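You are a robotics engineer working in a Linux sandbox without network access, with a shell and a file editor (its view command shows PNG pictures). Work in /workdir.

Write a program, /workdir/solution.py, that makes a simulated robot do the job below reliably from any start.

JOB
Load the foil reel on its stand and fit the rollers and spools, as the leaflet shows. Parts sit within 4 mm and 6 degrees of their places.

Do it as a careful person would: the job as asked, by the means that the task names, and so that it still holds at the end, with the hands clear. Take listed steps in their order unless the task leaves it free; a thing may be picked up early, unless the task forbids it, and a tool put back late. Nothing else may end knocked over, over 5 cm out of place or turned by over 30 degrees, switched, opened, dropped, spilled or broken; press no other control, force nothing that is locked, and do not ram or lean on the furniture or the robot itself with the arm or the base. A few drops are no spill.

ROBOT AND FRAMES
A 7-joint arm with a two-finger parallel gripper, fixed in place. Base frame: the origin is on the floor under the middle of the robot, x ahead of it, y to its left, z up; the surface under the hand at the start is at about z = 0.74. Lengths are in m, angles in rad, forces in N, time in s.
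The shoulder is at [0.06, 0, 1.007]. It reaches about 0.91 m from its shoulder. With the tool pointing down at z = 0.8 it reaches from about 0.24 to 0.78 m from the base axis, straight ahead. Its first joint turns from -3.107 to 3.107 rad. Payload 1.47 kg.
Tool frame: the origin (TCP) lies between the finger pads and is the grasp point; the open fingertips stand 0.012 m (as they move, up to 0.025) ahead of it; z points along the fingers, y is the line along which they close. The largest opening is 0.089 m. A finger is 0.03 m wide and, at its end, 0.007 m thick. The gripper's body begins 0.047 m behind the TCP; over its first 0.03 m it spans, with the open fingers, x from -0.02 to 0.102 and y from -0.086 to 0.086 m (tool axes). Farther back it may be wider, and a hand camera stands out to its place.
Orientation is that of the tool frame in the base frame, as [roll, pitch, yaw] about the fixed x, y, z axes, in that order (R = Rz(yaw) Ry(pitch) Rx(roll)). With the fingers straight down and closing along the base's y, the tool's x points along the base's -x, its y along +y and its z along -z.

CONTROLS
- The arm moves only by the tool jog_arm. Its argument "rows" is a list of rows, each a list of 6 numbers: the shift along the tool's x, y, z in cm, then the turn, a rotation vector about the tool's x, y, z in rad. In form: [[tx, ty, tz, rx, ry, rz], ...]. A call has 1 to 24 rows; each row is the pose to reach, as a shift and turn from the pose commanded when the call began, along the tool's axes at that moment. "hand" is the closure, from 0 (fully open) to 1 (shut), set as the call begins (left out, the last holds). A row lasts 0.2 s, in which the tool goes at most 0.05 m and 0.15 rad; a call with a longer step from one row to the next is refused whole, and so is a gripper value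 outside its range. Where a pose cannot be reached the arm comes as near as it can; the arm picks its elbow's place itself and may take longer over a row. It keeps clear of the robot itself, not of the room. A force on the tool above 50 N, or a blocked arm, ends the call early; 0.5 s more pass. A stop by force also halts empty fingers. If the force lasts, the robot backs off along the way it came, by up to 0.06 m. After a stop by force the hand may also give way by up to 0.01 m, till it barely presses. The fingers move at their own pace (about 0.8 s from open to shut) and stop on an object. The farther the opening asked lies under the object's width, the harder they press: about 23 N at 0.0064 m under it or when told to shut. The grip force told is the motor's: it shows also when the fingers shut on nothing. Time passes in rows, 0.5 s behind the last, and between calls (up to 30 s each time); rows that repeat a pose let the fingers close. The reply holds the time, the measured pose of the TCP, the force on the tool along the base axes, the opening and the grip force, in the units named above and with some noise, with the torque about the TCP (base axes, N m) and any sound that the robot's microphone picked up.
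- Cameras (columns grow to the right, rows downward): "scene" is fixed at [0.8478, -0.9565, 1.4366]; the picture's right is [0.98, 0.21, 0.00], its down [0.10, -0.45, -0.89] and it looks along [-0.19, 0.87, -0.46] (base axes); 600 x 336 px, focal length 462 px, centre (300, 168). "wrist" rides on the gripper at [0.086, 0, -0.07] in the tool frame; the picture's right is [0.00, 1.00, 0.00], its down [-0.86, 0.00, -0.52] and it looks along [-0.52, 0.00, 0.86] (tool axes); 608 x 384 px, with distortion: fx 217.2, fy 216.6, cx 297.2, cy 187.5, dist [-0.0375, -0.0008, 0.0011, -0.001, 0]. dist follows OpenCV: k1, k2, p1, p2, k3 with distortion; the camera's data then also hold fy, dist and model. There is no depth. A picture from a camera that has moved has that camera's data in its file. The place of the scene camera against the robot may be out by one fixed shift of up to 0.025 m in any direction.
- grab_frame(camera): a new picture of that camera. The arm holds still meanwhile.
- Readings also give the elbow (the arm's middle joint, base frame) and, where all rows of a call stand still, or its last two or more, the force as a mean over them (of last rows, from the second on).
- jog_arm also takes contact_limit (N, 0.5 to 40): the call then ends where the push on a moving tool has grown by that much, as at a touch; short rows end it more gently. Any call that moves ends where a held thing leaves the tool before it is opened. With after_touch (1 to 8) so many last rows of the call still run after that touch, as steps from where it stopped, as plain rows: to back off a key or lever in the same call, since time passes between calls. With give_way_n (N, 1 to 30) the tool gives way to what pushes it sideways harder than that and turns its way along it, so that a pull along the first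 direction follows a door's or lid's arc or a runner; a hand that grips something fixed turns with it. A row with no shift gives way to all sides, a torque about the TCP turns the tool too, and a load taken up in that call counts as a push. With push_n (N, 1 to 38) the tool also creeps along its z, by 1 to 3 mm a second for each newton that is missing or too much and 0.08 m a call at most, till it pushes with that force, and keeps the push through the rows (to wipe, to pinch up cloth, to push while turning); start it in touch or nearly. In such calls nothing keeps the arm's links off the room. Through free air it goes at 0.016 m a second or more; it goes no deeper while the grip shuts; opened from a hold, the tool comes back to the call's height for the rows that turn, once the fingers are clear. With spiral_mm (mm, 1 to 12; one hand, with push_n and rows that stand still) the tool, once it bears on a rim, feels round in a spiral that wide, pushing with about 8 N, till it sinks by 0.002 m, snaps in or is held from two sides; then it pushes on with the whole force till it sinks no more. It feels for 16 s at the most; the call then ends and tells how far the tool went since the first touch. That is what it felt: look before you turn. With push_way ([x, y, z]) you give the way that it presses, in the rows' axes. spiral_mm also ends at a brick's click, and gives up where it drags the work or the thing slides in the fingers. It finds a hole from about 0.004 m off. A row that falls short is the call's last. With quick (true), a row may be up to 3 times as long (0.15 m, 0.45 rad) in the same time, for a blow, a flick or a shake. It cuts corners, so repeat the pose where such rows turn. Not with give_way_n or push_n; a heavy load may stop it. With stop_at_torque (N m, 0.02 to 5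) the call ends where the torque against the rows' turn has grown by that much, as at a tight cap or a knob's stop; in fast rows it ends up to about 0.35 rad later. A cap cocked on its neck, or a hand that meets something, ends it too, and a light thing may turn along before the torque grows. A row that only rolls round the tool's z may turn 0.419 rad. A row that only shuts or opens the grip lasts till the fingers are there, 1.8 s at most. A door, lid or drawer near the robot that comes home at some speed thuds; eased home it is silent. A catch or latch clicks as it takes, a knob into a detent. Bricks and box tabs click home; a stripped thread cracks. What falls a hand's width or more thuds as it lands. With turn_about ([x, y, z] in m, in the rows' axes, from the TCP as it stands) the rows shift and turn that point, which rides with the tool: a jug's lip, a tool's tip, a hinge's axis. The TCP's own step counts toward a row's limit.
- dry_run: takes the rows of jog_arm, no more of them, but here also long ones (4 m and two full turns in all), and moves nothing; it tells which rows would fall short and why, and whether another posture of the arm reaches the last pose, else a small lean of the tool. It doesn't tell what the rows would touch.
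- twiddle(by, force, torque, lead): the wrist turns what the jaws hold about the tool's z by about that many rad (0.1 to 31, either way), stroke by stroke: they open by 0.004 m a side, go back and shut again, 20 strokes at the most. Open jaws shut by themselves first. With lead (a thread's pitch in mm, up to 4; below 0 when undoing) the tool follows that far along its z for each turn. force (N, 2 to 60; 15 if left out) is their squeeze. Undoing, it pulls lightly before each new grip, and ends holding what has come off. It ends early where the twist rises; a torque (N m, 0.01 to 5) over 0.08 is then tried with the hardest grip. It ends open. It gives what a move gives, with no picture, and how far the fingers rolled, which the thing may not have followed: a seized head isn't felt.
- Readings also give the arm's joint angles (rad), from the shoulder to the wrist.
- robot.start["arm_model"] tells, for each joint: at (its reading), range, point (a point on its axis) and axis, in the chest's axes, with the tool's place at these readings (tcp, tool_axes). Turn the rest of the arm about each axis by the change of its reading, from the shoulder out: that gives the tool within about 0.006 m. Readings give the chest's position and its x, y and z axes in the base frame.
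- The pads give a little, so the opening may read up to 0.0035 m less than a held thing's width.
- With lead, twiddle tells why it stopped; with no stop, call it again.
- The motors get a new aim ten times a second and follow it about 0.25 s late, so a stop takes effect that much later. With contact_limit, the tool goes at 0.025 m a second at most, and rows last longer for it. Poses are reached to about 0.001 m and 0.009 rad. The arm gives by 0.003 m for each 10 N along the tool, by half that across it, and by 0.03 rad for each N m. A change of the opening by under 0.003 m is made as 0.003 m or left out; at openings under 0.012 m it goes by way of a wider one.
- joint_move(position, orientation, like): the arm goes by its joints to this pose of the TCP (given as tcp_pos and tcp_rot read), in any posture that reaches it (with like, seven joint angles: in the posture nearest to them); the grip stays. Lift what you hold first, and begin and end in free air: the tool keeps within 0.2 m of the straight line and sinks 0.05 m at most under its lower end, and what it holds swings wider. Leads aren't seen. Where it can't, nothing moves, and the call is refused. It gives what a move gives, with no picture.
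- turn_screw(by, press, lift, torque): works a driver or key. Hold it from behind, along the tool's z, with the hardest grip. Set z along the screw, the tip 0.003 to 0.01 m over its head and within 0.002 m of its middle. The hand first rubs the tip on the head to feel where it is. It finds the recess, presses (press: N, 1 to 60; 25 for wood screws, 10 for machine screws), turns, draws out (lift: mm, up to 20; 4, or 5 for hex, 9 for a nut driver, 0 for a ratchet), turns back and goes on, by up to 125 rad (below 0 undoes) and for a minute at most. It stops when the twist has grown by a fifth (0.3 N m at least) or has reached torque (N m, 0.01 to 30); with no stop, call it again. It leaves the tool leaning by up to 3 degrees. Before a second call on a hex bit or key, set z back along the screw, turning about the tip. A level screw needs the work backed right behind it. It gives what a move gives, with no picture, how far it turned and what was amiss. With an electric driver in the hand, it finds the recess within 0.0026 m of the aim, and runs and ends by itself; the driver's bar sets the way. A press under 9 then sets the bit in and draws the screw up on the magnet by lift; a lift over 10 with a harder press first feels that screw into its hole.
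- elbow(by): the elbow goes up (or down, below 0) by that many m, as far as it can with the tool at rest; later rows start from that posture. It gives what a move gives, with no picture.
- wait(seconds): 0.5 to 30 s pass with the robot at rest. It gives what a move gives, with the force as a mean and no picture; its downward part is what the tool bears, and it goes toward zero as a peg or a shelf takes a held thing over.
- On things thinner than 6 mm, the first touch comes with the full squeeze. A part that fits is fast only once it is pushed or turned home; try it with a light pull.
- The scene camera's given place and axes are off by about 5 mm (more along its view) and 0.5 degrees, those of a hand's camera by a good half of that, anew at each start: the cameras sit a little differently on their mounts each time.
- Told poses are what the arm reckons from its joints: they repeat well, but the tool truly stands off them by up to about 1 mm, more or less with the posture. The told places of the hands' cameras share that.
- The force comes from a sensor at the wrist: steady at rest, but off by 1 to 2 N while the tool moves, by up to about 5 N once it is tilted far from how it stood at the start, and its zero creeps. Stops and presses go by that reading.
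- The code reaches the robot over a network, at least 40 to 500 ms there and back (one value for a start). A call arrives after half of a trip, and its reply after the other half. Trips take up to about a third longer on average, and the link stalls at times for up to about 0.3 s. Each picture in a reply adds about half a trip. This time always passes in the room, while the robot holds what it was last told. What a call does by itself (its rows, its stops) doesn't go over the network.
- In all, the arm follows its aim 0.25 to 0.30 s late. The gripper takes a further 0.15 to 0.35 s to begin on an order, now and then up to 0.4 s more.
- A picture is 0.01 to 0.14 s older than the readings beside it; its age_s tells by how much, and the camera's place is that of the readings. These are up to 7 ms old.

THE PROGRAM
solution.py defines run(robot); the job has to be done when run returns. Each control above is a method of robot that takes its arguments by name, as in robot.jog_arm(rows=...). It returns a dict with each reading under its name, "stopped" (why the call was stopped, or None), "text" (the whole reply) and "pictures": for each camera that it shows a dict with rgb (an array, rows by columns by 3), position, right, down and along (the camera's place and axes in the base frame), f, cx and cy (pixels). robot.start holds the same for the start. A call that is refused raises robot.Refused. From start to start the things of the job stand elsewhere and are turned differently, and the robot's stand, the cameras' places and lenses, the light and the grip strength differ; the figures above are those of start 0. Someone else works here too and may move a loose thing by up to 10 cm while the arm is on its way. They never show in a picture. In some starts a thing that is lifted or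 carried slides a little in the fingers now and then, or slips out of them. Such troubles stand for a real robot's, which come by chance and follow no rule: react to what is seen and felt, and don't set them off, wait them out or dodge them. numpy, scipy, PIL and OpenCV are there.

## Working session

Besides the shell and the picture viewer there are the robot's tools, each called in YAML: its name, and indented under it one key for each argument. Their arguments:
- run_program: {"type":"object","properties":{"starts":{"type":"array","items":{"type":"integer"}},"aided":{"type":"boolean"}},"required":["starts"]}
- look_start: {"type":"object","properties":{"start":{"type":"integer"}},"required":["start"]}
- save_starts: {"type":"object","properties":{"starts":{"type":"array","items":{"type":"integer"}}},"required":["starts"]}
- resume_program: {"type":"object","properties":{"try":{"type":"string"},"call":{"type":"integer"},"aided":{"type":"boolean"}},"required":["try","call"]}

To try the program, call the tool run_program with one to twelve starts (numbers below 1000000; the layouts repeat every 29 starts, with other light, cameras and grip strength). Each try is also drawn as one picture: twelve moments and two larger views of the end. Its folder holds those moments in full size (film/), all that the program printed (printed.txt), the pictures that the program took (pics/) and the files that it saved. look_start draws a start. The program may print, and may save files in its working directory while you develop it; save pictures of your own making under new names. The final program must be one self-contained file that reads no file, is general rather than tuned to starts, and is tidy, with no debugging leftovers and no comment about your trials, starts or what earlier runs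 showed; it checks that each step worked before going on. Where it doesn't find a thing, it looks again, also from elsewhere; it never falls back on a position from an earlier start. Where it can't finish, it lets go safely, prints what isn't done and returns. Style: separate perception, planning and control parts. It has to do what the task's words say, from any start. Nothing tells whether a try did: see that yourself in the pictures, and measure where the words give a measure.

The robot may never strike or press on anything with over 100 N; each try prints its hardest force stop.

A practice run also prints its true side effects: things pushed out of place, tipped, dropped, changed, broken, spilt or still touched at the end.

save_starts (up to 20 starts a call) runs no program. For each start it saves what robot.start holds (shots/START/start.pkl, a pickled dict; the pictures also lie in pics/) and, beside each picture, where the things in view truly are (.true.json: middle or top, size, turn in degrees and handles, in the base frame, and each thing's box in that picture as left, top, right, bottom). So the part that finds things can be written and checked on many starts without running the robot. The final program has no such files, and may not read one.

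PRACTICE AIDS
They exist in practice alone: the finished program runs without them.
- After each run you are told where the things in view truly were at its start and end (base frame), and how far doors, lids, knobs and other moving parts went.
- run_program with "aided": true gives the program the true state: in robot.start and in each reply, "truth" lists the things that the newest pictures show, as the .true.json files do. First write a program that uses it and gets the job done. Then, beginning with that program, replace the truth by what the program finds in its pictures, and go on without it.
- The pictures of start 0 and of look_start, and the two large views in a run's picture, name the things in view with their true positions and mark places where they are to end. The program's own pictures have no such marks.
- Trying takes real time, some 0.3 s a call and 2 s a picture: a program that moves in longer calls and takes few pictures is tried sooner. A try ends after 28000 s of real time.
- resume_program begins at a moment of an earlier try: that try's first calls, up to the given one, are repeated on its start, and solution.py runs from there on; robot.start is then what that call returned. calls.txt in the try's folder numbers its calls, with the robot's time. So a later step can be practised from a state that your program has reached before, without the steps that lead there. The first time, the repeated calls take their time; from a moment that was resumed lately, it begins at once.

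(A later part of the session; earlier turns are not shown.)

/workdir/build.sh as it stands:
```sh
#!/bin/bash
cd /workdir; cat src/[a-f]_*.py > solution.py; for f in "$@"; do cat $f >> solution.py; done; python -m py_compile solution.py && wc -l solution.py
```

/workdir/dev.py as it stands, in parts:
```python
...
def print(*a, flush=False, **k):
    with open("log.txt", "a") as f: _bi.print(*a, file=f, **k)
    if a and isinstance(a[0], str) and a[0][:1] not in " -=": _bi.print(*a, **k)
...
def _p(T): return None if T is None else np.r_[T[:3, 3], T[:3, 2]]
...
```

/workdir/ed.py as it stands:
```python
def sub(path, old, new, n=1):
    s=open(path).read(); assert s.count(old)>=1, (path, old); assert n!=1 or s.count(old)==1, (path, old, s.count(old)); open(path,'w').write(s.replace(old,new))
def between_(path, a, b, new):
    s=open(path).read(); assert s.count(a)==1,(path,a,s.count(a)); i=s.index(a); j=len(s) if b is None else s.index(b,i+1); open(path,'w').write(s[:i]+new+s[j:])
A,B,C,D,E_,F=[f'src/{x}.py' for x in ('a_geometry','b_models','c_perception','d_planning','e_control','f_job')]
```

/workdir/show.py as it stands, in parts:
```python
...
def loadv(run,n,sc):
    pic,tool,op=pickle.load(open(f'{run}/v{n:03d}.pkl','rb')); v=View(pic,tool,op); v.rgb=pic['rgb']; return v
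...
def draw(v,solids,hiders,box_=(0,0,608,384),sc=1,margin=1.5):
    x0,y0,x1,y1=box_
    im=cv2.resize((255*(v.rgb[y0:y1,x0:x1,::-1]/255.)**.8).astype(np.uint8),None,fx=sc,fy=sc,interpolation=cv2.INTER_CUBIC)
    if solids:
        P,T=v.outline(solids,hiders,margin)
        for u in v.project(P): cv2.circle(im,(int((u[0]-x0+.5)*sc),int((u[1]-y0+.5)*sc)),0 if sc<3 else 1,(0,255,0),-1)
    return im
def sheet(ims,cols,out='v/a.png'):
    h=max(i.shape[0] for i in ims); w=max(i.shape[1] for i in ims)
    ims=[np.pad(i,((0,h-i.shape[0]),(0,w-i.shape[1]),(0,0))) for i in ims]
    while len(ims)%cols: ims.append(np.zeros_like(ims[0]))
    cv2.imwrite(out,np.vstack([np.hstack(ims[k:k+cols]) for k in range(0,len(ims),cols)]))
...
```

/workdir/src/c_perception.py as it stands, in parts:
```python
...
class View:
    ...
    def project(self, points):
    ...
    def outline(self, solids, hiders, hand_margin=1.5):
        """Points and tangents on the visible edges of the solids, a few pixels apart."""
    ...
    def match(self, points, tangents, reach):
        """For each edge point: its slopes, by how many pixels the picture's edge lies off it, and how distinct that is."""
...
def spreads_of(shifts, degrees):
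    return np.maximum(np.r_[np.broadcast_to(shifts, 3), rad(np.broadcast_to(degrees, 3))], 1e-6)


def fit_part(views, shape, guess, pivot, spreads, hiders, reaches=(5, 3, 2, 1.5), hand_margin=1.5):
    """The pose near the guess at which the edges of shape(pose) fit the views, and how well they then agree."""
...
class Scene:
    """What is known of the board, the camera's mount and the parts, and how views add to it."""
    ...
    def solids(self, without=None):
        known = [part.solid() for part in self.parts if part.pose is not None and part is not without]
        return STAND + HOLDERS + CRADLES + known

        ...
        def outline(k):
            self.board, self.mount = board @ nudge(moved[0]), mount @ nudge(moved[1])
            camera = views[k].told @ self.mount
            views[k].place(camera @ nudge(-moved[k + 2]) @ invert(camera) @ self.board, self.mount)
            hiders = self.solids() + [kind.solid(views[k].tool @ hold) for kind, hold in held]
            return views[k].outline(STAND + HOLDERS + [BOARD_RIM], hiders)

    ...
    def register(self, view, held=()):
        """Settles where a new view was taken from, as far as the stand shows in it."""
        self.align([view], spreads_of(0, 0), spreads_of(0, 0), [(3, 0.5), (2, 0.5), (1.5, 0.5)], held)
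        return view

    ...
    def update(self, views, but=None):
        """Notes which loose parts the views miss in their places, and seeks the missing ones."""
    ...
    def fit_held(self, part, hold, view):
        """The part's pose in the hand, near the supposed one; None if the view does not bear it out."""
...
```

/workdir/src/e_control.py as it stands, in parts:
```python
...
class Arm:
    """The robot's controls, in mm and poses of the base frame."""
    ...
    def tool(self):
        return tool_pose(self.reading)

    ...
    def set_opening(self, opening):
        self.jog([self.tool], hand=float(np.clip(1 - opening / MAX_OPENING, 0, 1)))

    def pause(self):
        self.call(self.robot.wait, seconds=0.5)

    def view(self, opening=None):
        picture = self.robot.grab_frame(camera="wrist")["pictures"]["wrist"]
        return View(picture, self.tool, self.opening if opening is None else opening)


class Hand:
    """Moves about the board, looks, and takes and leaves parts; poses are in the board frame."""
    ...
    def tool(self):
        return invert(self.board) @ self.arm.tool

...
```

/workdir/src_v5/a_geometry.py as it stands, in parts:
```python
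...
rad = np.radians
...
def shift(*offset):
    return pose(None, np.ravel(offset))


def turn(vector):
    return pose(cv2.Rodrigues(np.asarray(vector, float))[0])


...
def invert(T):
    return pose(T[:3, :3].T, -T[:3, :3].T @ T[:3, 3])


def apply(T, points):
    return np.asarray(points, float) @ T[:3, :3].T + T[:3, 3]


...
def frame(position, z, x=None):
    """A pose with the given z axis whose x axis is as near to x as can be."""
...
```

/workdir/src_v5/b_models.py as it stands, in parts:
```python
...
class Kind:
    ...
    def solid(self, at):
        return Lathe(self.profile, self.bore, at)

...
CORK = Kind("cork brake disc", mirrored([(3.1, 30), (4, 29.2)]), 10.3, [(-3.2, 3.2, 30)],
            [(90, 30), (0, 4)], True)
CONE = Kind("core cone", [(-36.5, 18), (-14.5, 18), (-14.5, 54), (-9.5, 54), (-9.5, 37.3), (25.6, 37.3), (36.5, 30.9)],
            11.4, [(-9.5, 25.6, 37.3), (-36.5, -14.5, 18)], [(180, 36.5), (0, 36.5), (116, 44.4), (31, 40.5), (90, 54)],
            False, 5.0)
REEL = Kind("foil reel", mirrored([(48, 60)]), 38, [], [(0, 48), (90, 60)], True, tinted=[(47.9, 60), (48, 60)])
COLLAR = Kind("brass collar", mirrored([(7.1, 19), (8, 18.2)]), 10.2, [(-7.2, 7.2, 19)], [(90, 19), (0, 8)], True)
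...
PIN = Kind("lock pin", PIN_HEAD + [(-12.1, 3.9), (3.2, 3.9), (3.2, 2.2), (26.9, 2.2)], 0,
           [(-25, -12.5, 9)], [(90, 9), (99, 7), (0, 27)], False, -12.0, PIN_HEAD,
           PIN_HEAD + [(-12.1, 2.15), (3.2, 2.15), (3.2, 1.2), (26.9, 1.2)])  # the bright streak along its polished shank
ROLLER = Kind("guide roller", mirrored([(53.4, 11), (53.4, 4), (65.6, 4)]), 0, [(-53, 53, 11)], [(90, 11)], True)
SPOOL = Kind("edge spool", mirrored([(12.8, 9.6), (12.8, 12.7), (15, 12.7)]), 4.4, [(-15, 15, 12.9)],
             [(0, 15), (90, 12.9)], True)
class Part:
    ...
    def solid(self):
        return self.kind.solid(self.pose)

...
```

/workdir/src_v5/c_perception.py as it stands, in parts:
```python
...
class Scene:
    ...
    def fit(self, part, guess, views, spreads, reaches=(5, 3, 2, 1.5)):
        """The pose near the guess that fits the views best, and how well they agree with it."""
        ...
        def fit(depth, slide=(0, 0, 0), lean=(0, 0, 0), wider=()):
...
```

```bash
cd /workdir; for s in 168 178; do echo "=== $s"; awk '/: brass collar/{f=1} /: lock pin/{if(f)exit} f' runs/027_start$s/log.txt | grep -v -E "register|trace|STOP|swing" | cut -c1-150; done; for s in 168 178 166; do echo "=== $s";  awk '/: edge spool/{f=1} f' runs/027_start$s/log.txt | grep -E "call|held|insert|confirm|==|gripped" | cut -c1-150; done
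```

```text
=== 168
-- call 166 t=422: brass collar
  view 27 t=430
    check brass collar at=[ 254.71 -100.15   18.57    1.     -0.02   -0.02] d=[-0.17 -0.37 -0.09] agree=0.63
== brass collar 1.5s G0.0 w38.0 [ 0.    0.   17.58 -1.    0.    0.  ] take z[-0.02  0.   -1.  ] x[-1.    0.02  0.02] c0.0 leave z[ 0. -0. -1.] x[-1. -
    opening 54.0 -> 54.3 F=0.1
  view 28 t=442
    check brass collar at=[254.82 -99.7   18.5    1.    -0.01  -0.01] d=[ 0.11  0.45 -0.08] agree=0.62
    check brass collar at=[255.2  -99.69  18.03   1.    -0.01  -0.01] d=[ 0.38  0.01 -0.47] agree=0.64
    opening 0.0 -> 36.7 F=27.3
    gripped opening=36.7 force=[-0.1 -0.3 -0.5] q=[-0.14  0.65 -0.01  1.66  0.01  0.84 -2.51]
  view 29 t=461
    fit_held firm=0.66 loose=0.68 slide=[-0.08  0.39 -0.93]
    held d=[-0.13  0.37 -0.17  0.   -0.9   0.03] agree=0.68 t=0.08
    insert left=33.75 free=True push=[-0.14 -0.    0.3 ] beside=[ 0.   -0.14 -0.14]
    insert left=33.04 free=False push=[-0.57  1.13  0.1 ] beside=[0.   0.28 0.16]
    insert left=33.47 free=False push=[1.27 2.26 0.7 ] beside=[ 0.   -0.14 -0.04]
    insert left=23.43 free=True push=[-0.14  1.27  1.  ] beside=[ 0.    0.13 -0.31]
    insert left=15.36 free=False push=[0.71 0.57 0.3 ] beside=[ 0.    0.41 -0.38]
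    insert left=15.44 free=False push=[ 0.06  0.21 -2.1 ] beside=[0.   0.48 0.12]
    insert left=15.29 free=False push=[1.29 0.28 4.  ] beside=[ 0.    0.48 -0.18]
    insert left=15.22 free=False push=[0.64 0.49 1.8 ] beside=[ 0.    0.41 -0.28]
    insert left=15.44 free=False push=[-0.48 -0.93  5.7 ] beside=[ 0.    0.34 -0.38]
    insert left=15.15 free=False push=[1.85 1.98 2.5 ] beside=[ 0.    0.2  -0.38]
    insert left=15.86 free=False push=[-0.42  2.97  0.91] beside=[ 0.    0.06 -0.19]
    insert left=15.44 free=False push=[-0.08  0.92 -1.3 ] beside=[0.   0.06 0.51]
    insert left=7.52 free=True push=[3.05 1.76 3.39] beside=[ 0.    0.34 -0.26]
    insert left=6.81 free=True push=[15.55  6.23 -0.44] beside=[ 0.    0.2  -0.16]
    insert left=-0.68 free=True push=[20.    8.71 -2.35] beside=[0.   0.05 0.27]
    opening 47.0 -> 47.3 F=0.0
  view 30 t=566
    check brass collar at=None d=None agree=0.68
  view 31 t=574
    check brass collar at=[50.84 80.37 94.38  1.   -0.   -0.  ] d=[ 0.78 -0.05 -0.99] agree=0.76
    confirm errors=[0.14 0.63 0.29] seated=True
=== 178
-- call 225 t=618: brass collar
  view 38 t=630
    check brass collar at=[ 254.5  -100.23   18.6     1.     -0.02   -0.  ] d=[-0.47 -0.39 -0.1 ] agree=0.64
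== brass collar 1.4s G0.0 w38.0 [ 0.    0.   17.58 -1.    0.    0.  ] take z[-0.  0. -1.] x[-1.    0.02  0.  ] c0.0 leave z[ 0. -0. -1.] x[-1. -0. -0.
    opening 54.0 -> 54.0 F=0.1
  view 39 t=642
    check brass collar at=[ 254.51 -100.32   18.46    1.     -0.     -0.  ] d=[ 0.01 -0.09 -0.14] agree=0.64
    check brass collar at=[ 254.54 -100.25   18.36    1.     -0.01   -0.  ] d=[ 0.03  0.07 -0.09] agree=0.63
    opening 0.0 -> 36.8 F=28.2
    gripped opening=36.8 force=[-0.8 -0.5  0. ] q=[-0.09  0.54 -0.01  1.85  0.    0.75 -2.44]
  view 40 t=662
    fit_held firm=0.69 loose=0.72 slide=[-0.45 -0.03  0.77]
    held d=[-0.32 -0.02 -0.28 -0.   -0.85 -0.18] agree=0.72 t=0.08
    insert left=33.79 free=True push=[-0.14 -0.    0.3 ] beside=[ 0.    0.91 -0.76]
    insert left=19.3 free=True push=[-0.49  0.64  0.4 ] beside=[ 0.   -0.11  0.78]
    insert left=14.2 free=False push=[0.57 0.42 0.9 ] beside=[ 0.   -0.24  0.8 ]
    insert left=12.22 free=False push=[-1.97  1.27  3.21] beside=[ 0.   -0.09  0.7 ]
    insert left=14.63 free=False push=[0.43 0.56 0.9 ] beside=[ 0.   -0.52  0.69]
    insert left=14.49 free=False push=[1.28 0.41 3.9 ] beside=[ 0.   -0.1   0.69]
    opening 47.0 -> 47.2 F=0.1
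  view 41 t=716
    check brass collar at=[66.55 79.71 93.84  1.    0.    0.03] d=[ 1.34 -0.46 -1.85] agree=0.73
  view 42 t=721
    check brass collar at=[66.25 80.11 94.54  1.    0.01  0.03] d=[ 1.05 -0.07 -1.16] agree=0.75
  view 43 t=726
    check brass collar at=[66.56 80.71 93.18  1.   -0.    0.03] d=[ 1.35  0.54 -2.52] agree=0.67
    confirm errors=[15.86  1.87  1.49] seated=False
-- call 271 t=726: brass collar
  view 44 t=729
  view 45 t=736
    check brass collar at=[66.29 79.94 93.89  1.   -0.01  0.02] d=[-0.27 -0.78  0.72] agree=0.66
== brass collar 6.6s G0.0 w38.0 [0.   0.   9.08 1.   0.   0.  ] take z[ 0.02  0.17 -0.98] x[ 1.   -0.01  0.02] c1.3 leave z[ 0.    0.17 -0.98] x[ 1. -
    opening 54.0 -> 54.0 F=0.1
  view 46 t=752
    check brass collar at=[66.06 80.33 94.01  1.   -0.    0.03] d=[-0.22  0.4   0.12] agree=0.79
    check brass collar at=[66.26 80.05 94.31  1.   -0.    0.03] d=[ 0.2  -0.28  0.3 ] agree=0.73
    opening 0.0 -> 37.6 F=27.6
    gripped opening=37.6 force=[-0.1  0.1 -0.3] q=[ 0.38  0.41 -0.03  1.89  0.09  0.67  1.07]
    insert left=1.29 free=True push=[-1.28 -0.84 -1.4 ] beside=[ 0.    0.26 -0.29]
    insert left=0.72 free=True push=[ 4.74  0.62 -1.41] beside=[ 0.   -0.02 -0.19]
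    opening 47.0 -> 46.8 F=0.1
  view 47 t=781
    check brass collar at=[51.21 80.3  94.75  1.   -0.01 -0.01] d=[-0.2   0.05 -0.06] agree=0.76
    confirm errors=[0.51 0.25 0.53] seated=True
=== 168
-- call 335 t=755: edge spool
== edge spool 1.0s G1.9 w25.8 [-7.    0.   14.86  0.5   0.   -0.87] take z[ 0.48  0.15 -0.86] x[0.82 0.26 0.5 ] c1.4 leave z[ 0.17 -0.47 -0.87] x[ 0.3
    gripped opening=24.3 force=[-0.9  0.  -0.4] q=[-0.15  1.41 -0.01  0.54 -0.23  0.7   0.48]
    fit_held firm=0.71 loose=0.74 slide=[ 0.31 -0.41  1.18]
    held d=[ 0.23 -0.31  0.26  0.05  0.02  0.03] agree=0.7 t=0.44
    insert left=33.76 free=True push=[-0.21 -0.64  0.3 ] beside=[-0.34  0.3   0.  ]
    insert left=27.16 free=True push=[-0.14  0.14  0.1 ] beside=[-0.21 -0.12  0.  ]
    insert left=19.96 free=True push=[ 0.5 -0.5  0.3] beside=[-0.23  0.03  0.  ]
    insert left=13.06 free=True push=[-0.42 -0.14  0.5 ] beside=[ 0.33 -0.24  0.  ]
    insert left=6.26 free=True push=[0.07 0.07 0.6 ] beside=[-0.04  0.12  0.  ]
    insert left=-0.14 free=True push=[ 0.01 -0.85  2.7 ] beside=[-0.26  0.05  0.  ]
    confirm errors=[0.6  0.15 0.81] seated=True
-- call 374 t=831: edge spool
== edge spool 0.7s G2.2 w25.8 [-7.    0.   18.36  0.71  0.   -0.71] take z[ 0.26  0.66 -0.71] x[0.25 0.66 0.71] c0.3 leave z[-0.12  0.7  -0.71] x[-0.1
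    gripped opening=25.7 force=[-0.2  0.3  0.2] q=[-0.2   1.28  0.02  0.81  0.87  0.52 -1.27]
    fit_held firm=0.79 loose=0.84 slide=[-0.36  0.5   1.37]
    held d=[-1.08  0.44 -1.21 -0.13 -7.28 -0.13] agree=0.82 t=0.23
    fit_held firm=0.8 loose=0.84 slide=[ 0.09 -0.03  1.93]
    held d=[ 0.14 -0.17  0.15 -0.   -0.02 -0.  ] agree=0.8 t=0.26
    insert left=34.94 free=True push=[-0.49 -0.64  3.6 ] beside=[-0.    0.42  0.  ]
    insert left=34.84 free=False push=[ 0.07 -0.21  0.7 ] beside=[0.35 0.35 0.  ]
    insert left=34.24 free=False push=[ 0.14 -0.57  0.3 ] beside=[ 0.14 -1.    0.  ]
    insert left=34.85 free=False push=[ 0.07 -0.21  0.4 ] beside=[-0.71  0.28  0.  ]
    insert left=34.65 free=True push=[-1.05 -0.79  4.8 ] beside=[-0.01  1.83  0.  ]
    insert left=34.25 free=False push=[-0.35 -0.07  0.5 ] beside=[0.49 1.48 0.  ]
    insert left=34.45 free=False push=[-0.35 -0.07  0.  ] beside=[-0.01  1.83  0.  ]
    insert left=32.64 free=True push=[2.2  1.34 2.2 ] beside=[ 2.04 -0.07  0.  ]
    insert left=24.74 free=True push=[ 0.28 -0.    0.5 ] beside=[1.67 0.01 0.  ]
    insert left=22.64 free=False push=[-0.28 -0.14 -0.5 ] beside=[1.52 0.16 0.  ]
    insert left=22.94 free=False push=[-3.95 -0.86  1.71] beside=[1.66 0.01 0.  ]
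    confirm errors=[0.02 0.18 0.19] seated=True
=== 178
-- call 399 t=1020: edge spool
== edge spool 0.8s G1.8 w25.8 [-7.    0.   14.86  0.26  0.   -0.97] take z[ 0.25 -0.07 -0.97] x[ 0.93 -0.26  0.26] c0.4 leave z[ 0.17 -0.2  -0.97] x[ 
    gripped opening=24.8 force=[-0.5  0.1  0.5] q=[-0.04  1.1  -0.03  0.92 -0.23  1.    1.12]
    fit_held firm=0.52 loose=0.56 slide=[-2.24 -0.9   3.46]
    held d=[-1.04 -0.77 -1.16  0.94  0.01  0.25] agree=0.26 t=12.42
    insert left=34.97 free=True push=[-0.14 -0.    0.3 ] beside=[0.02 0.19 0.  ]
    insert left=33.17 free=False push=[-0.92  0.78  1.2 ] beside=[0.3  0.05 0.  ]
    insert left=32.38 free=True push=[-2.4  -0.28  4.8 ] beside=[-0.62  0.41  0.  ]
    insert left=24.28 free=True push=[-0.21 -0.78  3.  ] beside=[-0.69  0.36  0.  ]
    insert left=24.07 free=False push=[0.   0.14 0.3 ] beside=[-0.62  0.29  0.  ]
    insert left=24.27 free=False push=[ 2.26 -1.85  0.39] beside=[-0.48  0.14  0.  ]
    insert left=27.08 free=False push=[ 4.02 -2.91  0.69] beside=[-0.83  0.35  0.  ]
    insert left=32.88 free=False push=[0.28 0.28 0.4 ] beside=[-1.67  1.19  0.  ]
    insert left=30.38 free=True push=[1.92 2.33 0.6 ] beside=[-1.33  0.28  0.  ]
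    insert left=24.28 free=True push=[2.63 2.32 2.3 ] beside=[-0.83  0.5   0.  ]
    insert left=23.28 free=False push=[0.43 0.42 0.9 ] beside=[-0.69  0.36  0.  ]
    insert left=23.78 free=True push=[3.68 0.26 3.9 ] beside=[-1.12  0.36  0.  ]
    insert left=21.97 free=False push=[3.61 1.47 0.1 ] beside=[-0.7   0.08  0.  ]
    confirm errors=[0.02 0.63 0.17] seated=True
-- call 464 t=1170: edge spool
== edge spool 0.7s G2.7 w25.8 [-7.    0.   22.36  0.97  0.   -0.26] take z[ 0.26  0.03 -0.96] x[-0.96 -0.1  -0.27] c0.4 leave z[-0.84  0.48 -0.26] x[-
    gripped opening=24.0 force=[-0.6  0.1  0.7] q=[-0.18  1.28  0.04  0.64 -0.2   1.   -2.54]
    fit_held firm=0.57 loose=0.59 slide=[-0.9   0.3   2.52]
    held d=[-0.96  0.18 -0.94 -0.02  0.   -0.08] agree=0.57 t=0.48
    insert left=33.98 free=True push=[ 0.14  0.   -0.3 ] beside=[-0.23 -0.23  0.  ]
    insert left=27.48 free=True push=[-0.57 -4.24  1.19] beside=[-0.24 -0.78  0.  ]
    insert left=20.08 free=True push=[-0.43 -0.71 -0.2 ] beside=[-0.53 -0.9   0.  ]
    insert left=12.98 free=True push=[-0.36 -0.64 -0.  ] beside=[-0.47 -0.81  0.  ]
    insert left=6.98 free=True push=[0.01 2.97 1.61] beside=[ 0.09 -0.94  0.  ]
    insert left=5.38 free=False push=[ 1.28  2.4  -0.7 ] beside=[-0.06 -0.79  0.  ]
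    confirm errors=[1.97 1.68 1.04] seated=True
=== 166
-- call 331 t=826: edge spool
== edge spool 0.6s G1.6 w25.8 [ 0.    0.   14.86 -0.    0.   -1.  ] take z[ 0. -0. -1.] x[ 0.98 -0.19  0.  ] c0.1 leave z[-0. -0. -1.] x[ 0.17  0.98 -
    gripped opening=24.1 force=[ 0.9 -0.7  0.3] q=[ 0.22  1.08 -0.04  0.92  0.02  1.14  1.17]
    fit_held firm=0.59 loose=0.58 slide=[-0.71 -0.06  0.35]
    held d=[-0.54 -0.23 -0.55  0.56 -0.03 -0.  ] agree=0.57 t=0.45
    insert left=34.08 free=True push=[-0.07 -0.07 -0.2 ] beside=[0.29 0.05 0.  ]
    insert left=26.68 free=True push=[-0.   0.  -0.1] beside=[-0.56 -0.36  0.  ]
    insert left=20.08 free=True push=[ 0.28  0.   -0.2 ] beside=[-0.22  0.14  0.  ]
    insert left=13.38 free=True push=[-0.21  0.07  0.  ] beside=[ 0.27 -0.07  0.  ]
    insert left=6.08 free=True push=[ 0.28 -0.28  0.1 ] beside=[-0.09  0.01  0.  ]
    insert left=-0.12 free=True push=[ 0.   -1.13  2.5 ] beside=[0.05 0.01 0.  ]
    confirm errors=[0.26 0.56 0.88] seated=True
-- call 363 t=898: edge spool
== edge spool 0.3s G1.6 w25.8 [ 0.    0.   14.86 -0.    0.   -1.  ] take z[-0. -0. -1.] x[ 0.13 -0.99  0.  ] c0.1 leave z[-0.  0. -1.] x[ 0.17 -0.98 -
    gripped opening=24.8 force=[ 1.  -0.7 -0.1] q=[ 0.28  0.89 -0.03  1.26  0.01  1.    2.47]
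    fit_held firm=0.56 loose=0.59 slide=[-0.24  0.19  2.17]
    held d=[-0.3   0.3   0.25 -0.37 -6.39 -0.  ] agree=0.45 t=0.4
    insert left=34.41 free=True push=[ 0.  -0.   0.3] beside=[ 0.07 -0.07  0.  ]
    insert left=27.81 free=True push=[-0.21  0.21  0.1 ] beside=[ 0.55 -0.14  0.  ]
    insert left=21.31 free=True push=[2.27 1.27 1.2 ] beside=[-0.25 -0.34  0.  ]
    insert left=18.01 free=False push=[ 0.21 -0.07  0.1 ] beside=[ 0.1  -0.69  0.  ]
    insert left=21.61 free=False push=[-0.21 -0.21  0.3 ] beside=[-0.46  1.01  0.  ]
    confirm errors=[0.07 0.18 0.93] seated=True
```

```bash
cd /workdir; export OMP_NUM_THREADS=1 OPENBLAS_NUM_THREADS=1; cat > t26.py <<'E'
# spool in-hand views: collects and draws supposed / fitted
from show import *
import glob,re,tscene
def state2(path):
    d=pickle.load(open(path,'rb')); sc=Scene(); sc.board,sc.mount,sc.white=d['board'],d['mount'],d['white']
    for p,q in zip(sc.parts,d['parts']): p.pose,p.lost_at=q['pose'],q['lost_at']
    return sc
def collect(pat,kind='spool'):
  out=[]
  for run in sorted(glob.glob(pat)):
    hold=None
    for l in open(run+'/log.txt').read().splitlines():
        m=re.match(r'-- call (\d+) t=\d+: (.*)',l)
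        if m: cur=m.group(2).split()[-1]; call=int(m.group(1)); hold=None
        m=re.match(r'== .*? G\S+ (?:w\S+ )?\[(.*?)\]',l)
        if m and cur==kind: a=list(map(float,m.group(1).split())); hold=frame(a[:3],a[3:])
        m=re.match(r'  view (\d+)',l)
        if m: n=int(m.group(1))
        if 'fit_held' in l and hold is not None: out.append((run,call,n,hold)); hold=None
  return out
def load(run,call,n,hold,kind='spool'):
    sc=state2(f'{run}/state{call:03d}.pkl'); p=[q for q in sc.parts if q.kind.name.endswith(kind) and not q.seated][0]; p.pose=None
    v=loadv(run,n,sc); sc.register(v,[(p.kind,hold)]); return sc,p,v
if __name__=='__main__':
  ims=[]
  for run,call,n,hold in collect('runs/027*'):
    if (run[-3:],call) not in (('168',374),('166',363),('178',399)): continue
    sc,p,v=load(run,call,n,hold); h=sc.fit_held(p,hold,v)
    c=v.project((v.tool@hold)[:3,3]).astype(int); b=(c[0]-55,c[1]-55,c[0]+55,c[1]+55)
    ims.append(draw(v,[],[],b,4))
    for x in (hold,h):
        s=p.kind.solid(v.tool@x); ims.append(draw(v,[s],[s],b,4,0))
    print(run,n,np.r_[h[:3,3]-hold[:3,3],np.degrees(np.cross(hold[:3,2],h[:3,2]))])
  sheet(ims,3)
E
python t26.py
```

```text
runs/027_start166 57 [-0.38  0.24  0.12 -0.24 -6.18  0.  ]
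runs/027_start168 53 [ 1.03  0.36  0.99 -0.04  4.95 -0.04]
runs/027_start178 64 [-1.25 -0.77 -1.38  0.99  0.01  0.26]
```

View /workdir/v/a.png

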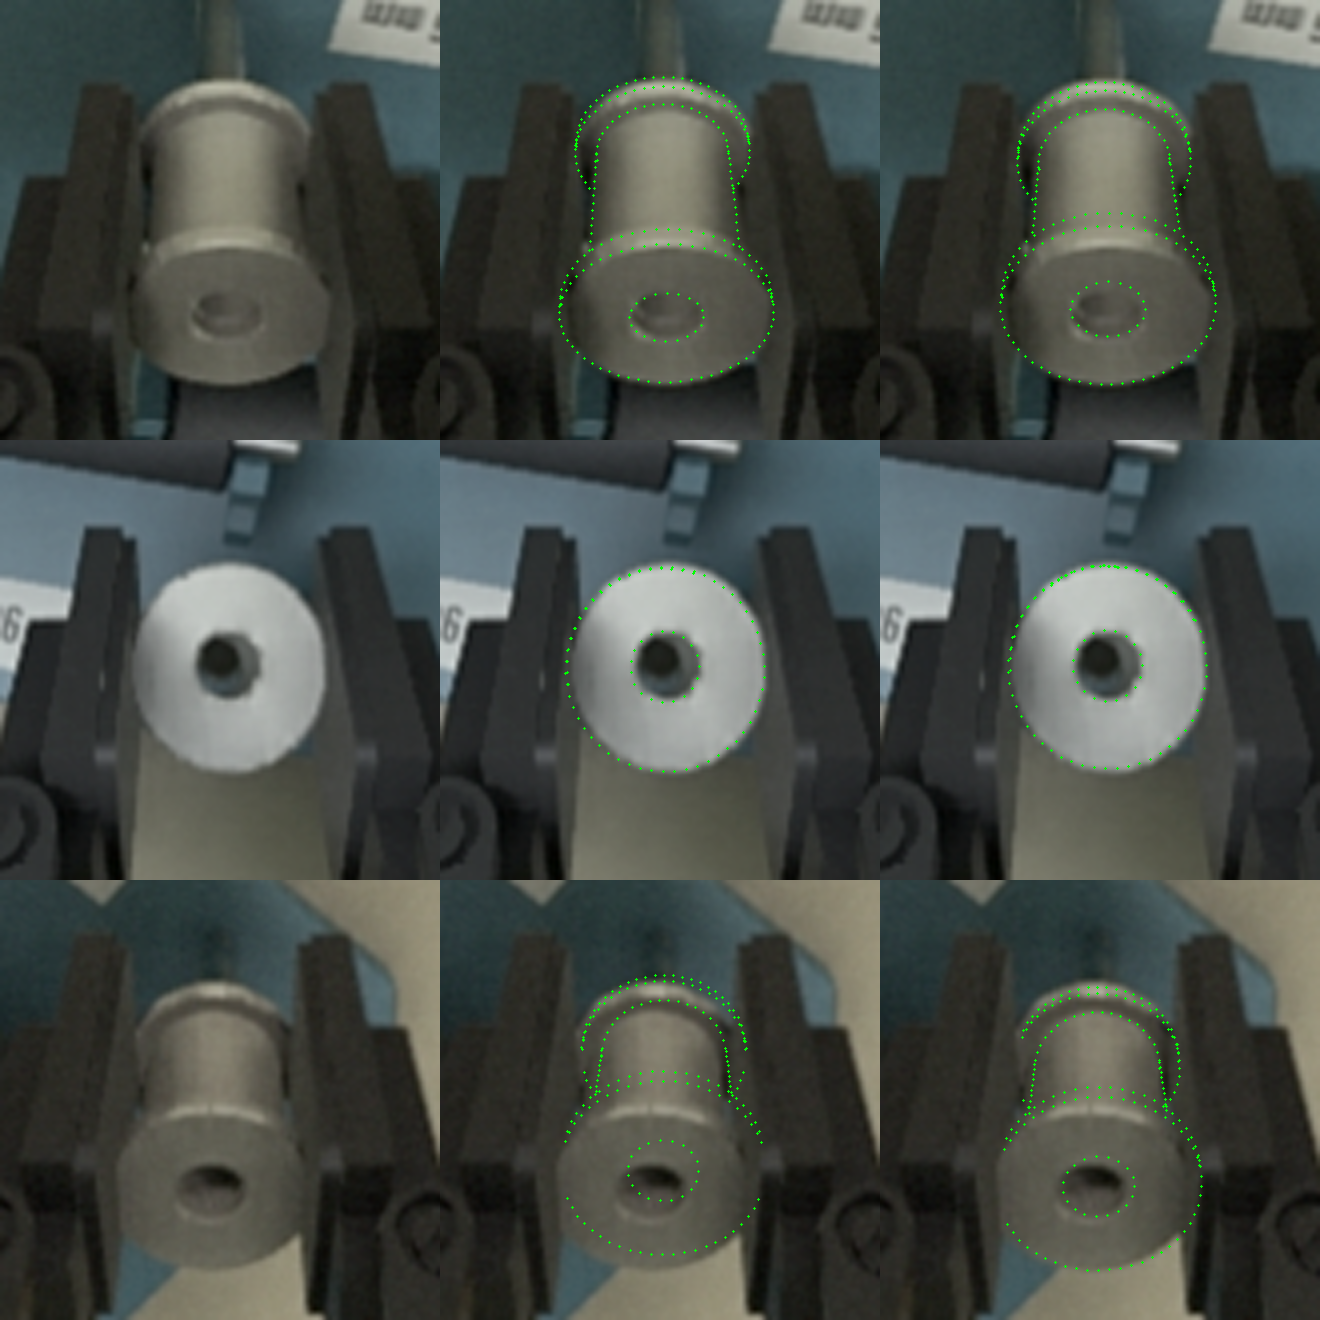

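```bash
cd /workdir; export OMP_NUM_THREADS=1 OPENBLAS_NUM_THREADS=1; cat > t27.py <<'E'
from t26 import *
D=collect(sys.argv[1])
for run,call,n,hold in D:
    sc,p,v=load(run,call,n,hold); part=p; view=v; kind=p.kind; hiders=sc.solids(p)
    guess, closing = view.tool @ hold, view.tool[:3, 1]
    along = np.clip(apply(invert(hold), [0, 0, 10])[2], -part.kind.half_length, part.kind.half_length)
    grip = apply(guess, along * Z); across = np.cross(closing, guess[:3, 3] - view.eye)
    pivot = frame(grip, np.cross(across, closing), across); A=[];N=[]
    for lean in range(-12,13,3):
        best=(0,0)
        for dx in (-1.5,0,1.5):
            start = pivot @ shift(dx,0,0)@ turn(rad(lean) * Y) @ invert(pivot) @ guess
            at,a=fit_part([view], kind.solid, start, pivot, spreads_of((3,0.4,1.5),(1,0.1,1)), hiders, (4, 3, 2, 1.5), 0)
            s=kind.solid(at); best=max(best,(a,len(view.outline([s],hiders+[s],0)[0])))
        A.append(int(100*best[0])); N.append(int(best[0]*best[1]))
    print(run[5:].replace('_start',' '),n,int(np.degrees(np.arcsin(hold[0,2]))),*A,'|',*N,flush=True)
E
(python t27.py 'runs/025*' > v/o0.txt &  python t27.py 'runs/027*' > v/o1.txt; wait); cat v/o0.txt v/o1.txt
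```

```text
025 146 50 0 37 42 46 49 57 51 50 43 40 | 90 105 114 124 143 131 125 108 102
025 146 55 60 44 49 50 58 78 72 78 88 88 | 89 94 93 101 125 104 104 86 83
025 148 46 0 38 43 52 60 56 53 44 42 39 | 81 91 110 126 120 119 99 94 87
025 148 51 0 41 42 52 56 58 53 48 42 44 | 95 101 124 134 141 128 118 103 110
025 150 51 0 39 43 51 58 61 57 50 46 43 | 85 97 118 133 139 127 114 108 101
025 150 61 60 43 46 54 71 72 66 72 79 87 | 87 91 101 126 121 102 100 100 84
025 152 47 60 43 47 48 63 73 66 73 81 81 | 87 93 89 110 119 97 97 85 77
025 152 58 0 33 41 48 56 55 48 44 39 39 | 71 86 102 119 118 105 96 87 90
025 153 51 29 82 68 73 62 65 64 53 44 41 | 91 91 104 101 113 115 98 90 86
025 156 58 29 58 54 63 53 59 56 45 41 35 | 77 80 103 95 109 109 95 89 79
025 156 64 0 37 40 40 44 42 40 36 37 36 | 90 99 99 109 105 105 92 93 93
025 156 69 0 35 40 47 53 51 42 35 32 31 | 79 89 107 120 116 98 81 74 73
025 159 49 0 39 44 51 57 53 51 48 44 42 | 85 98 113 130 122 115 107 100 96
025 159 54 -74 44 43 43 47 56 56 52 48 44 | 100 97 101 105 125 125 115 105 96
025 159 58 74 44 44 46 56 60 54 46 36 41 | 93 93 94 113 118 105 85 65 69
025 160 70 0 40 38 44 46 53 44 39 39 32 | 98 91 106 109 126 110 98 100 84
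025 160 75 0 36 46 49 53 59 45 44 38 34 | 88 111 119 131 145 112 107 96 88
025 161 46 15 34 37 44 53 56 50 44 39 35 | 62 71 86 103 113 101 90 83 76
025 161 51 0 42 47 56 55 61 53 47 40 39 | 97 109 128 130 141 124 111 94 92
025 162 54 74 42 42 54 61 54 39 38 34 38 | 86 86 108 117 101 72 67 57 63
025 162 64 15 37 41 40 55 63 55 48 44 38 | 68 81 81 107 129 116 102 98 83
025 163 47 29 81 79 62 66 74 56 50 47 40 | 76 101 86 102 121 96 95 90 80
025 163 52 0 38 47 57 58 60 55 50 47 44 | 83 105 129 131 136 125 115 110 103
025 164 57 60 42 45 50 74 71 66 72 72 71 | 86 86 90 126 114 92 94 84 67
025 164 62 0 43 49 51 56 57 50 42 42 41 | 99 112 118 129 133 118 102 102 97
027 165 47 0 36 44 54 54 61 50 54 45 43 | 84 105 130 131 147 124 132 111 107
027 165 52 74 43 43 45 56 61 50 41 39 42 | 93 92 94 114 121 98 78 72 75
027 166 52 0 34 38 50 54 55 53 47 43 39 | 76 86 110 123 125 121 107 99 91
027 166 57 0 44 47 52 59 55 53 51 44 44 | 103 111 126 138 133 127 122 110 109
027 167 47 0 39 42 50 50 60 53 56 44 44 | 92 100 120 122 147 128 139 109 107
027 167 53 0 36 36 42 48 53 48 51 43 37 | 77 80 94 107 123 111 120 98 87
027 168 48 29 73 70 66 67 71 63 45 41 37 | 90 94 99 107 122 113 85 81 76
027 168 53 45 58 77 79 78 79 79 78 61 57 | 83 100 77 74 74 78 99 86 87
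027 169 78 0 40 41 49 52 54 48 46 40 41 | 84 87 105 112 117 105 104 89 90
027 169 83 15 44 40 49 58 63 57 52 43 40 | 84 81 99 124 136 127 112 99 90
027 170 50 29 50 51 61 56 61 60 44 41 39 | 65 70 94 96 112 111 86 85 83
027 170 55 15 39 42 45 59 63 57 52 40 38 | 76 84 91 121 135 124 113 89 85
027 171 62 0 40 41 51 51 57 54 50 45 40 | 82 88 109 114 129 122 112 100 91
027 171 67 0 47 47 56 56 50 49 38 40 38 | 110 111 134 136 122 120 94 100 96
027 172 46 0 38 42 48 50 57 53 52 45 43 | 89 101 115 119 138 129 124 111 108
027 172 51 0 37 43 50 54 55 48 45 38 36 | 86 105 122 133 133 120 111 96 91
027 173 59 0 35 38 48 53 60 53 46 37 34 | 79 89 109 122 139 124 108 87 81
027 173 69 0 29 31 38 46 47 47 41 34 34 | 63 72 87 107 111 109 97 83 81
027 174 50 29 82 74 76 71 68 64 50 44 39 | 101 104 115 122 126 121 101 92 84
027 174 55 29 74 70 69 68 67 58 48 42 38 | 89 93 103 111 118 103 89 80 75
027 176 50 15 40 44 40 49 58 51 47 40 39 | 76 88 83 102 123 108 100 85 89
027 176 55 60 42 50 52 61 72 72 71 86 83 | 82 94 92 102 112 102 93 98 78
027 178 64 15 32 33 34 40 46 50 43 44 39 | 55 59 63 77 90 99 86 90 82
027 178 71 74 38 40 48 56 58 50 42 36 37 | 79 82 97 110 112 94 78 64 61
```

```bash
cd /workdir; export OMP_NUM_THREADS=1 OPENBLAS_NUM_THREADS=1; python - <<'E'
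from ed import *
between_(C, "    def fit(depth, slide=(0, 0, 0), lean=0, wider=(), play=4):", "    axis, wider = guess[:3, 2] @ pivot", '''    def fit(slide, lean, depth, play, wider):
        start = pivot @ shift(slide) @ turn(rad(lean) * Y) @ invert(pivot) @ guess
        spreads = spreads_of((3, 0.4, depth), (1, play, 1))
        at, agreement = fit_part([view], kind.solid, start, pivot, spreads, hiders, wider + (6, 4, 3, 2, 1.5), 0)
        merit = agreement - 0.003 * np.linalg.norm(slide)
        if kind is SPOOL:  # its rings are easily taken for one another, but then fewer of them are accounted for
            solid = kind.solid(at)
            merit *= len(view.outline([solid], hiders + [solid], 0)[0]) * max(1 - 0.03 * abs(lean), 0.85)
        return merit, at, agreement

    def best_of(slides, leans, depth=3, play=4, wider=()):
        fits = [fit(slide, lean, depth, play, wider) for slide, lean in itertools.product(slides, leans)]
        return max(fits, key=lambda fit: fit[0])[1:]

    leans, play = (range(-9, 10, 3), 0.2) if kind is SPOOL else ([0], 4)
    (kept, firm), (at, agreement) = (best_of([0 * X], leans, depth, play) for depth in (0.1, 3))
''')
E
cat > t28.py <<'E'
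from t26 import *
L={}; tscene.note=lambda w,**k:L.update(k)
for run,call,n,hold in collect(sys.argv[1],sys.argv[2]):
    sc,p,v=load(run,call,n,hold,sys.argv[2]); t=time.time(); h=sc.fit_held(p,hold,v)
    print(run[5:],n,int(np.degrees(np.arcsin(hold[0,2]))),'None' if h is None else np.r_[h[:3,3]-hold[:3,3],np.degrees(np.cross(hold[:3,2],h[:3,2]))[1]].round(1),f"{L['firm']:.2f} {L['loose']:.2f}",L['slide'].round(1),f'{time.time()-t:.1f}s',flush=True)
E
(python t28.py 'runs/025*' spool > v/o0.txt &  python t28.py 'runs/027*' spool > v/o1.txt; wait); cat v/o0.txt v/o1.txt | sed 's/  */ /g'
```

```text
025_start146 50 0 [-0.5 -0.2 -0.5 -0. ] 0.56 0.56 [0.7 0.2 0.6] 0.6s
025_start146 55 60 [ 0. -0.2 0. -0. ] 0.78 0.79 [0. 0.2 0.5] 0.5s
025_start148 46 0 [-0.7 0.1 -0.7 -0. ] 0.55 0.55 [0.9 0. 0.1] 0.6s
025_start148 51 0 [-0.8 0.2 -0.8 -0. ] 0.57 0.59 [1.2 0.2 0.8] 0.7s
025_start150 51 0 [-0.4 0.3 -0.4 -0. ] 0.60 0.61 [0.6 0.3 0.8] 0.6s
025_start150 61 60 [-0.3 -0.1 -0.3 -0. ] 0.70 0.73 [0.3 0. 1.3] 0.5s
025_start152 47 60 [-0.7 0.5 -0.8 -0.1] 0.74 0.74 [1. 0.4 0.1] 0.6s
025_start152 58 0 [-0.8 0. -0.8 -0. ] 0.55 0.55 [1. 0. 0.4] 0.7s
025_start153 51 29 [1.1 0.2 1.2 0. ] 0.65 0.64 [1.6 0.3 0.7] 0.5s
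025_start156 58 29 [ 0.2 -0.6 0.3 0. ] 0.52 0.60 [0. 0.8 2.3] 0.5s
025_start156 64 0 [-0.2 -0.4 -0.2 -0. ] 0.41 0.44 [0.2 0.4 1.1] 12.9s
025_start156 69 0 [-0.2 0.7 -0.2 -0. ] 0.48 0.56 [0.3 0.8 1.3] 14.2s
025_start159 49 0 [-0.5 -0.3 -0.5 -0. ] 0.53 0.59 [0.1 0.5 3.3] 0.6s
025_start159 54 -74 [ 0. -0.1 0. 0. ] 0.53 0.59 [0. 0.1 1.5] 0.5s
025_start159 58 74 [-0.6 -0.4 -0.7 -0. ] 0.57 0.61 [1. 0.5 1.9] 0.5s
025_start160 70 0 [ 0.2 -0.6 0.2 -0. ] 0.53 0.54 [0.4 0.5 1. ] 0.6s
025_start160 75 0 [-0.2 -0.6 -0.2 -0. ] 0.59 0.59 [0.2 0.6 0.9] 0.6s
025_start161 46 15 [ 0. -0.4 0. -0. ] 0.53 0.58 [0.2 0.4 1.5] 0.6s
025_start161 51 0 [ 0.2 0.1 0.2 -0. ] 0.60 0.62 [0.2 0.1 0.8] 0.6s
025_start162 54 74 [-1.3 0.2 -1.4 -0. ] 0.53 0.62 [1.4 0.2 3. ] 0.6s
025_start162 64 15 [0.2 0.6 0.2 0. ] 0.64 0.64 [0.3 0.5 0.2] 0.6s
025_start163 47 29 [-0.4 -0.7 -0.4 -0. ] 0.73 0.75 [0.6 0.6 0.5] 0.5s
025_start163 52 0 [-0.4 0.4 -0.3 -0. ] 0.65 0.61 [0.7 0.3 1.1] 0.6s
025_start164 57 60 [-0.3 -0.4 -0.3 -0. ] 0.67 0.76 [0.1 0.6 2.2] 0.6s
025_start164 62 0 [-0.8 -0.5 -0.8 -0. ] 0.53 0.60 [1.2 0.6 1.7] 12.4s
027_start165 47 0 [-0.3 0.2 -0.3 -0. ] 0.58 0.62 [0.4 0.2 1.7] 0.6s
027_start165 52 74 [-0.5 -0.3 -0.5 -0. ] 0.58 0.61 [0.7 0.1 2.2] 0.6s
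027_start166 52 0 [-0.4 -0.2 -0.4 -0. ] 0.56 0.56 [0.7 0.2 0.8] 0.5s
027_start166 57 0 [-0.2 0.1 -0.2 0. ] 0.48 0.57 [0.4 0.1 1.8] 0.5s
027_start167 47 0 [ 0.4 -0.1 0.5 -0. ] 0.60 0.62 [0.6 0.2 0.3] 0.5s
027_start167 53 0 [ 0.1 0. 0.1 -0. ] 0.54 0.53 [0.1 0. 0.4] 13.4s
027_start168 48 29 [ 0.4 -0.4 0.4 0. ] 0.71 0.71 [0.6 0.4 0. ] 0.5s
027_start168 53 45 [1.2 0.4 1.1 6. ] 0.75 0.80 [0.3 0.6 1.5] 0.4s
027_start169 78 0 [-0.4 0.1 -0.4 -0. ] 0.54 0.54 [0.2 0.3 2.5] 12.5s
027_start169 83 15 [-0.4 0.1 -0.4 -0. ] 0.58 0.64 [0.7 0.1 1.3] 0.5s
027_start170 50 29 [0.6 0.3 0.7 0. ] 0.62 0.62 [0.6 0.2 2.4] 0.6s
027_start170 55 15 [0.2 0.3 0.2 0.1] 0.60 0.63 [0.3 0.3 1. ] 0.5s
027_start171 62 0 [-0.3 0.2 -0.3 -0. ] 0.56 0.57 [0.4 0.2 0.4] 0.6s
027_start171 67 0 [-0.8 0.6 -0.5 -3. ] 0.57 0.57 [0.7 0.6 2.6] 0.5s
027_start172 46 0 [-0.3 0.3 -0.3 -0. ] 0.55 0.59 [0.7 0.2 2.5] 0.6s
027_start172 51 0 [-0.2 0. -0.2 -0. ] 0.54 0.55 [0.2 0. 0.8] 0.6s
027_start173 59 0 [-0.1 -0.4 -0.1 -0. ] 0.59 0.60 [0.2 0.4 1.1] 0.6s
027_start173 69 0 [0.4 0. 0.4 0. ] 0.46 0.48 [0.4 0. 1.5] 13.2s
027_start174 50 29 [0.6 0.4 0.7 0. ] 0.69 0.69 [0.9 0.3 0.3] 0.6s
027_start174 55 29 [-0.5 0.6 -0.5 0.1] 0.62 0.68 [0.7 0.4 2.3] 0.6s
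027_start176 50 15 [0.1 0.6 0.2 0. ] 0.62 0.62 [0.2 0.5 0.1] 0.6s
027_start176 55 60 [-0.1 -0.4 -0.1 -0.1] 0.69 0.74 [0.1 0.5 1. ] 0.6s
027_start178 64 15 [-1.3 -0.8 -1.4 0. ] 0.47 0.52 [2. 0.8 0.5] 11.3s
027_start178 71 74 [-0.7 0.2 -0.7 0. ] 0.57 0.59 [1. 0.2 0.9] 0.6s
```

```bash
cd /workdir; export OMP_NUM_THREADS=1 OPENBLAS_NUM_THREADS=1; python - <<'E'
from ed import *
sub(C, '''    def fit(slide, lean, depth, play, wider):
''', '''    def shown(at):
        solid = kind.solid(at)
        return len(view.outline([solid], hiders + [solid], 0)[0]) + 1

    def fit(slide, lean, depth, play, wider):
''')
sub(C, '''            solid = kind.solid(at)
            merit *= len(view.outline([solid], hiders + [solid], 0)[0]) * max(1 - 0.03 * abs(lean), 0.85)
''', '''            merit *= min(shown(at) / expected, 1) * max(1 - 0.03 * abs(lean), 0.85)
''')
sub(C, '''    leans, play = (range(-9, 10, 3), 0.2) if kind is SPOOL else ([0], 4)
''', '''    expected = shown(guess)
    leans, play = (range(-9, 10, 3), 0.2) if kind is SPOOL else ([0], 4)
''')
E
(python t28.py 'runs/025*' spool > v/o0.txt &  python t28.py 'runs/027*' spool > v/o1.txt; wait); cat v/o0.txt v/o1.txt | sed 's/  */ /g' | awk '{print}' | grep -v -E " -?0\.[01]? ?\] 0\.[0-9]+ 0" ; python t28.py 'runs/02[57]*' collar | sed 's/  */ /g'
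```

```text
027_start171 67 0 [-0.8 0.6 -0.5 -3. ] 0.57 0.57 [0.7 0.6 2.6] 0.6s
025_start146 27 90 [-0.1 -0.1 -0.1 -0.2] 0.63 0.62 [0.1 0.1 0.2] 0.1s
025_start148 27 -90 [-0.6 -0.5 -0.5 -1. ] 0.67 0.68 [0.8 0.5 0.5] 0.1s
025_start150 32 -90 [-0.1 -0.2 -0.1 -0. ] 0.75 0.75 [0.2 0.2 0.4] 0.1s
025_start152 28 -90 [-0.4 -0.5 -0.3 -1.7] 0.61 0.65 [0.5 0.5 1. ] 0.1s
025_start153 27 -90 [-0.6 -0.2 -0.6 -0.9] 0.72 0.72 [0.8 0.2 0.1] 0.1s
025_start156 39 -90 [ 0.2 -0.2 0.2 -0.4] 0.60 0.60 [0.3 0.2 0.3] 0.1s
025_start159 27 90 [ 0.1 -0.1 0.1 -0.4] 0.63 0.63 [0.1 0.1 0.1] 0.1s
025_start160 43 -90 [ 0.2 0.2 0.3 -0.2] 0.70 0.71 [0.3 0.2 0.2] 0.1s
025_start161 27 -90 [-0.4 0.2 -0.4 -0.9] 0.64 0.70 [0.6 0.2 1. ] 0.1s
025_start162 30 -90 [-0.3 -0.6 -0.3 -0. ] 0.70 0.71 [0.4 0.6 0.5] 0.1s
025_start163 28 -90 [-0.2 -0.2 -0.2 0. ] 0.73 0.73 [0.2 0.3 0.5] 0.1s
025_start164 33 -90 [-0.4 -0.3 -0.4 -0.4] 0.74 0.74 [0.5 0.3 0.2] 0.1s
027_start165 28 -90 [-0.2 0.5 -0.3 0.1] 0.66 0.70 [0.3 0.6 1.1] 0.1s
027_start166 34 90 [-0.1 0.8 -0. -1.1] 0.61 0.64 [0.1 0.8 0.9] 0.1s
027_start167 28 -90 [-0.5 0.2 -0.5 -0.4] 0.71 0.71 [0.7 0.2 0.3] 0.1s
027_start168 29 -90 [-0.3 0.4 -0.3 -0.7] 0.68 0.69 [0.4 0.4 0.6] 0.1s
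027_start169 36 -90 [-0.1 -0.4 -0.2 -0.5] 0.74 0.74 [0.2 0.4 0.4] 0.1s
027_start169 52 60 [0.3 0.4 0.3 0.4] 0.65 0.64 [0.4 0.4 0.4] 0.1s
027_start170 27 -90 [ 0.6 -0.3 0.6 -1. ] 0.71 0.72 [0.8 0.3 0.5] 0.1s
027_start171 38 -90 [-0.1 -0.2 -0.2 0.3] 0.72 0.72 [0.2 0.2 0.3] 0.1s
027_start172 27 -90 [ 0.1 -0.7 0.1 0.1] 0.68 0.68 [0.2 0.7 0.4] 0.1s
027_start173 32 -90 [ 0.5 -0. 0.5 -1.9] 0.65 0.67 [0.7 0. 0.9] 0.1s
027_start174 30 -90 [-0.3 -0.2 -0.3 -0.9] 0.59 0.61 [0.4 0.1 0.6] 0.1s
027_start176 29 90 [ 0.1 -0.2 0.1 -0.7] 0.57 0.57 [0.1 0.2 0.3] 0.1s
027_start178 40 -90 [-0.2 -0.1 -0.1 -0.5] 0.67 0.71 [0.3 0. 1.2] 0.1s
```

```bash
cd /workdir; cat > drop.py <<'E'


# ---- development hook: lets each part fall once on its way, to practise the recovery
import os as _os
_R = np.random.default_rng(int(_os.getcwd().split("start")[-1]) if "start" in _os.getcwd() else 0)
_H, _BUDGET = [None], {}
_oinit = Hand.__init__
def _hinit(self, *a): _oinit(self, *a); _H[0] = self
Hand.__init__ = _hinit
_ojog = Arm.jog
_SPAN = {CORK: 420, CONE: 600, REEL: 800, COLLAR: 420, PIN: 450, ROLLER: 420, SPOOL: 480}
def _djog(self, poses, **options):
    part = _H[0].part
    if part is None or "hand" in options: return _ojog(self, poses, **options)
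    left = _BUDGET.setdefault(id(part), _R.uniform(15, _SPAN[part.kind]) if part.kind is CORK or _R.random() < 0.55 else np.inf)
    way = np.cumsum(np.linalg.norm(np.diff(np.array([self.tool] + list(poses))[:, :3, 3], axis=0), axis=1))
    if way[-1] < left:
        _BUDGET[id(part)] -= way[-1]; return _ojog(self, poses, **options)
    _BUDGET[id(part)] = np.inf
    _ojog(self, poses[:int(np.searchsorted(way, left)) + 1], **options)
    print("    FORCED DROP", part.kind.name, _p(_H[0].tool @ _H[0].grasp.hold))
    self.set_opening(min(_H[0].grasp.width + 8, 89)); self.pause(); self.reading = dict(self.reading, opening=0.0)
    return False
Arm.jog = _djog
_opause = Arm.pause
def _dpause(self):
    fake = self.reading["opening"] == 0.0 and _H[0].part is not None
    _opause(self)
    if fake: self.reading = dict(self.reading, opening=0.0)
Arm.pause = _dpause
E
./build.sh dev.py drop.py; grep -n "getcwd\|cwd" -r runs/027_start178/printed.txt | head -1
```

```text
2372 solution.py
```

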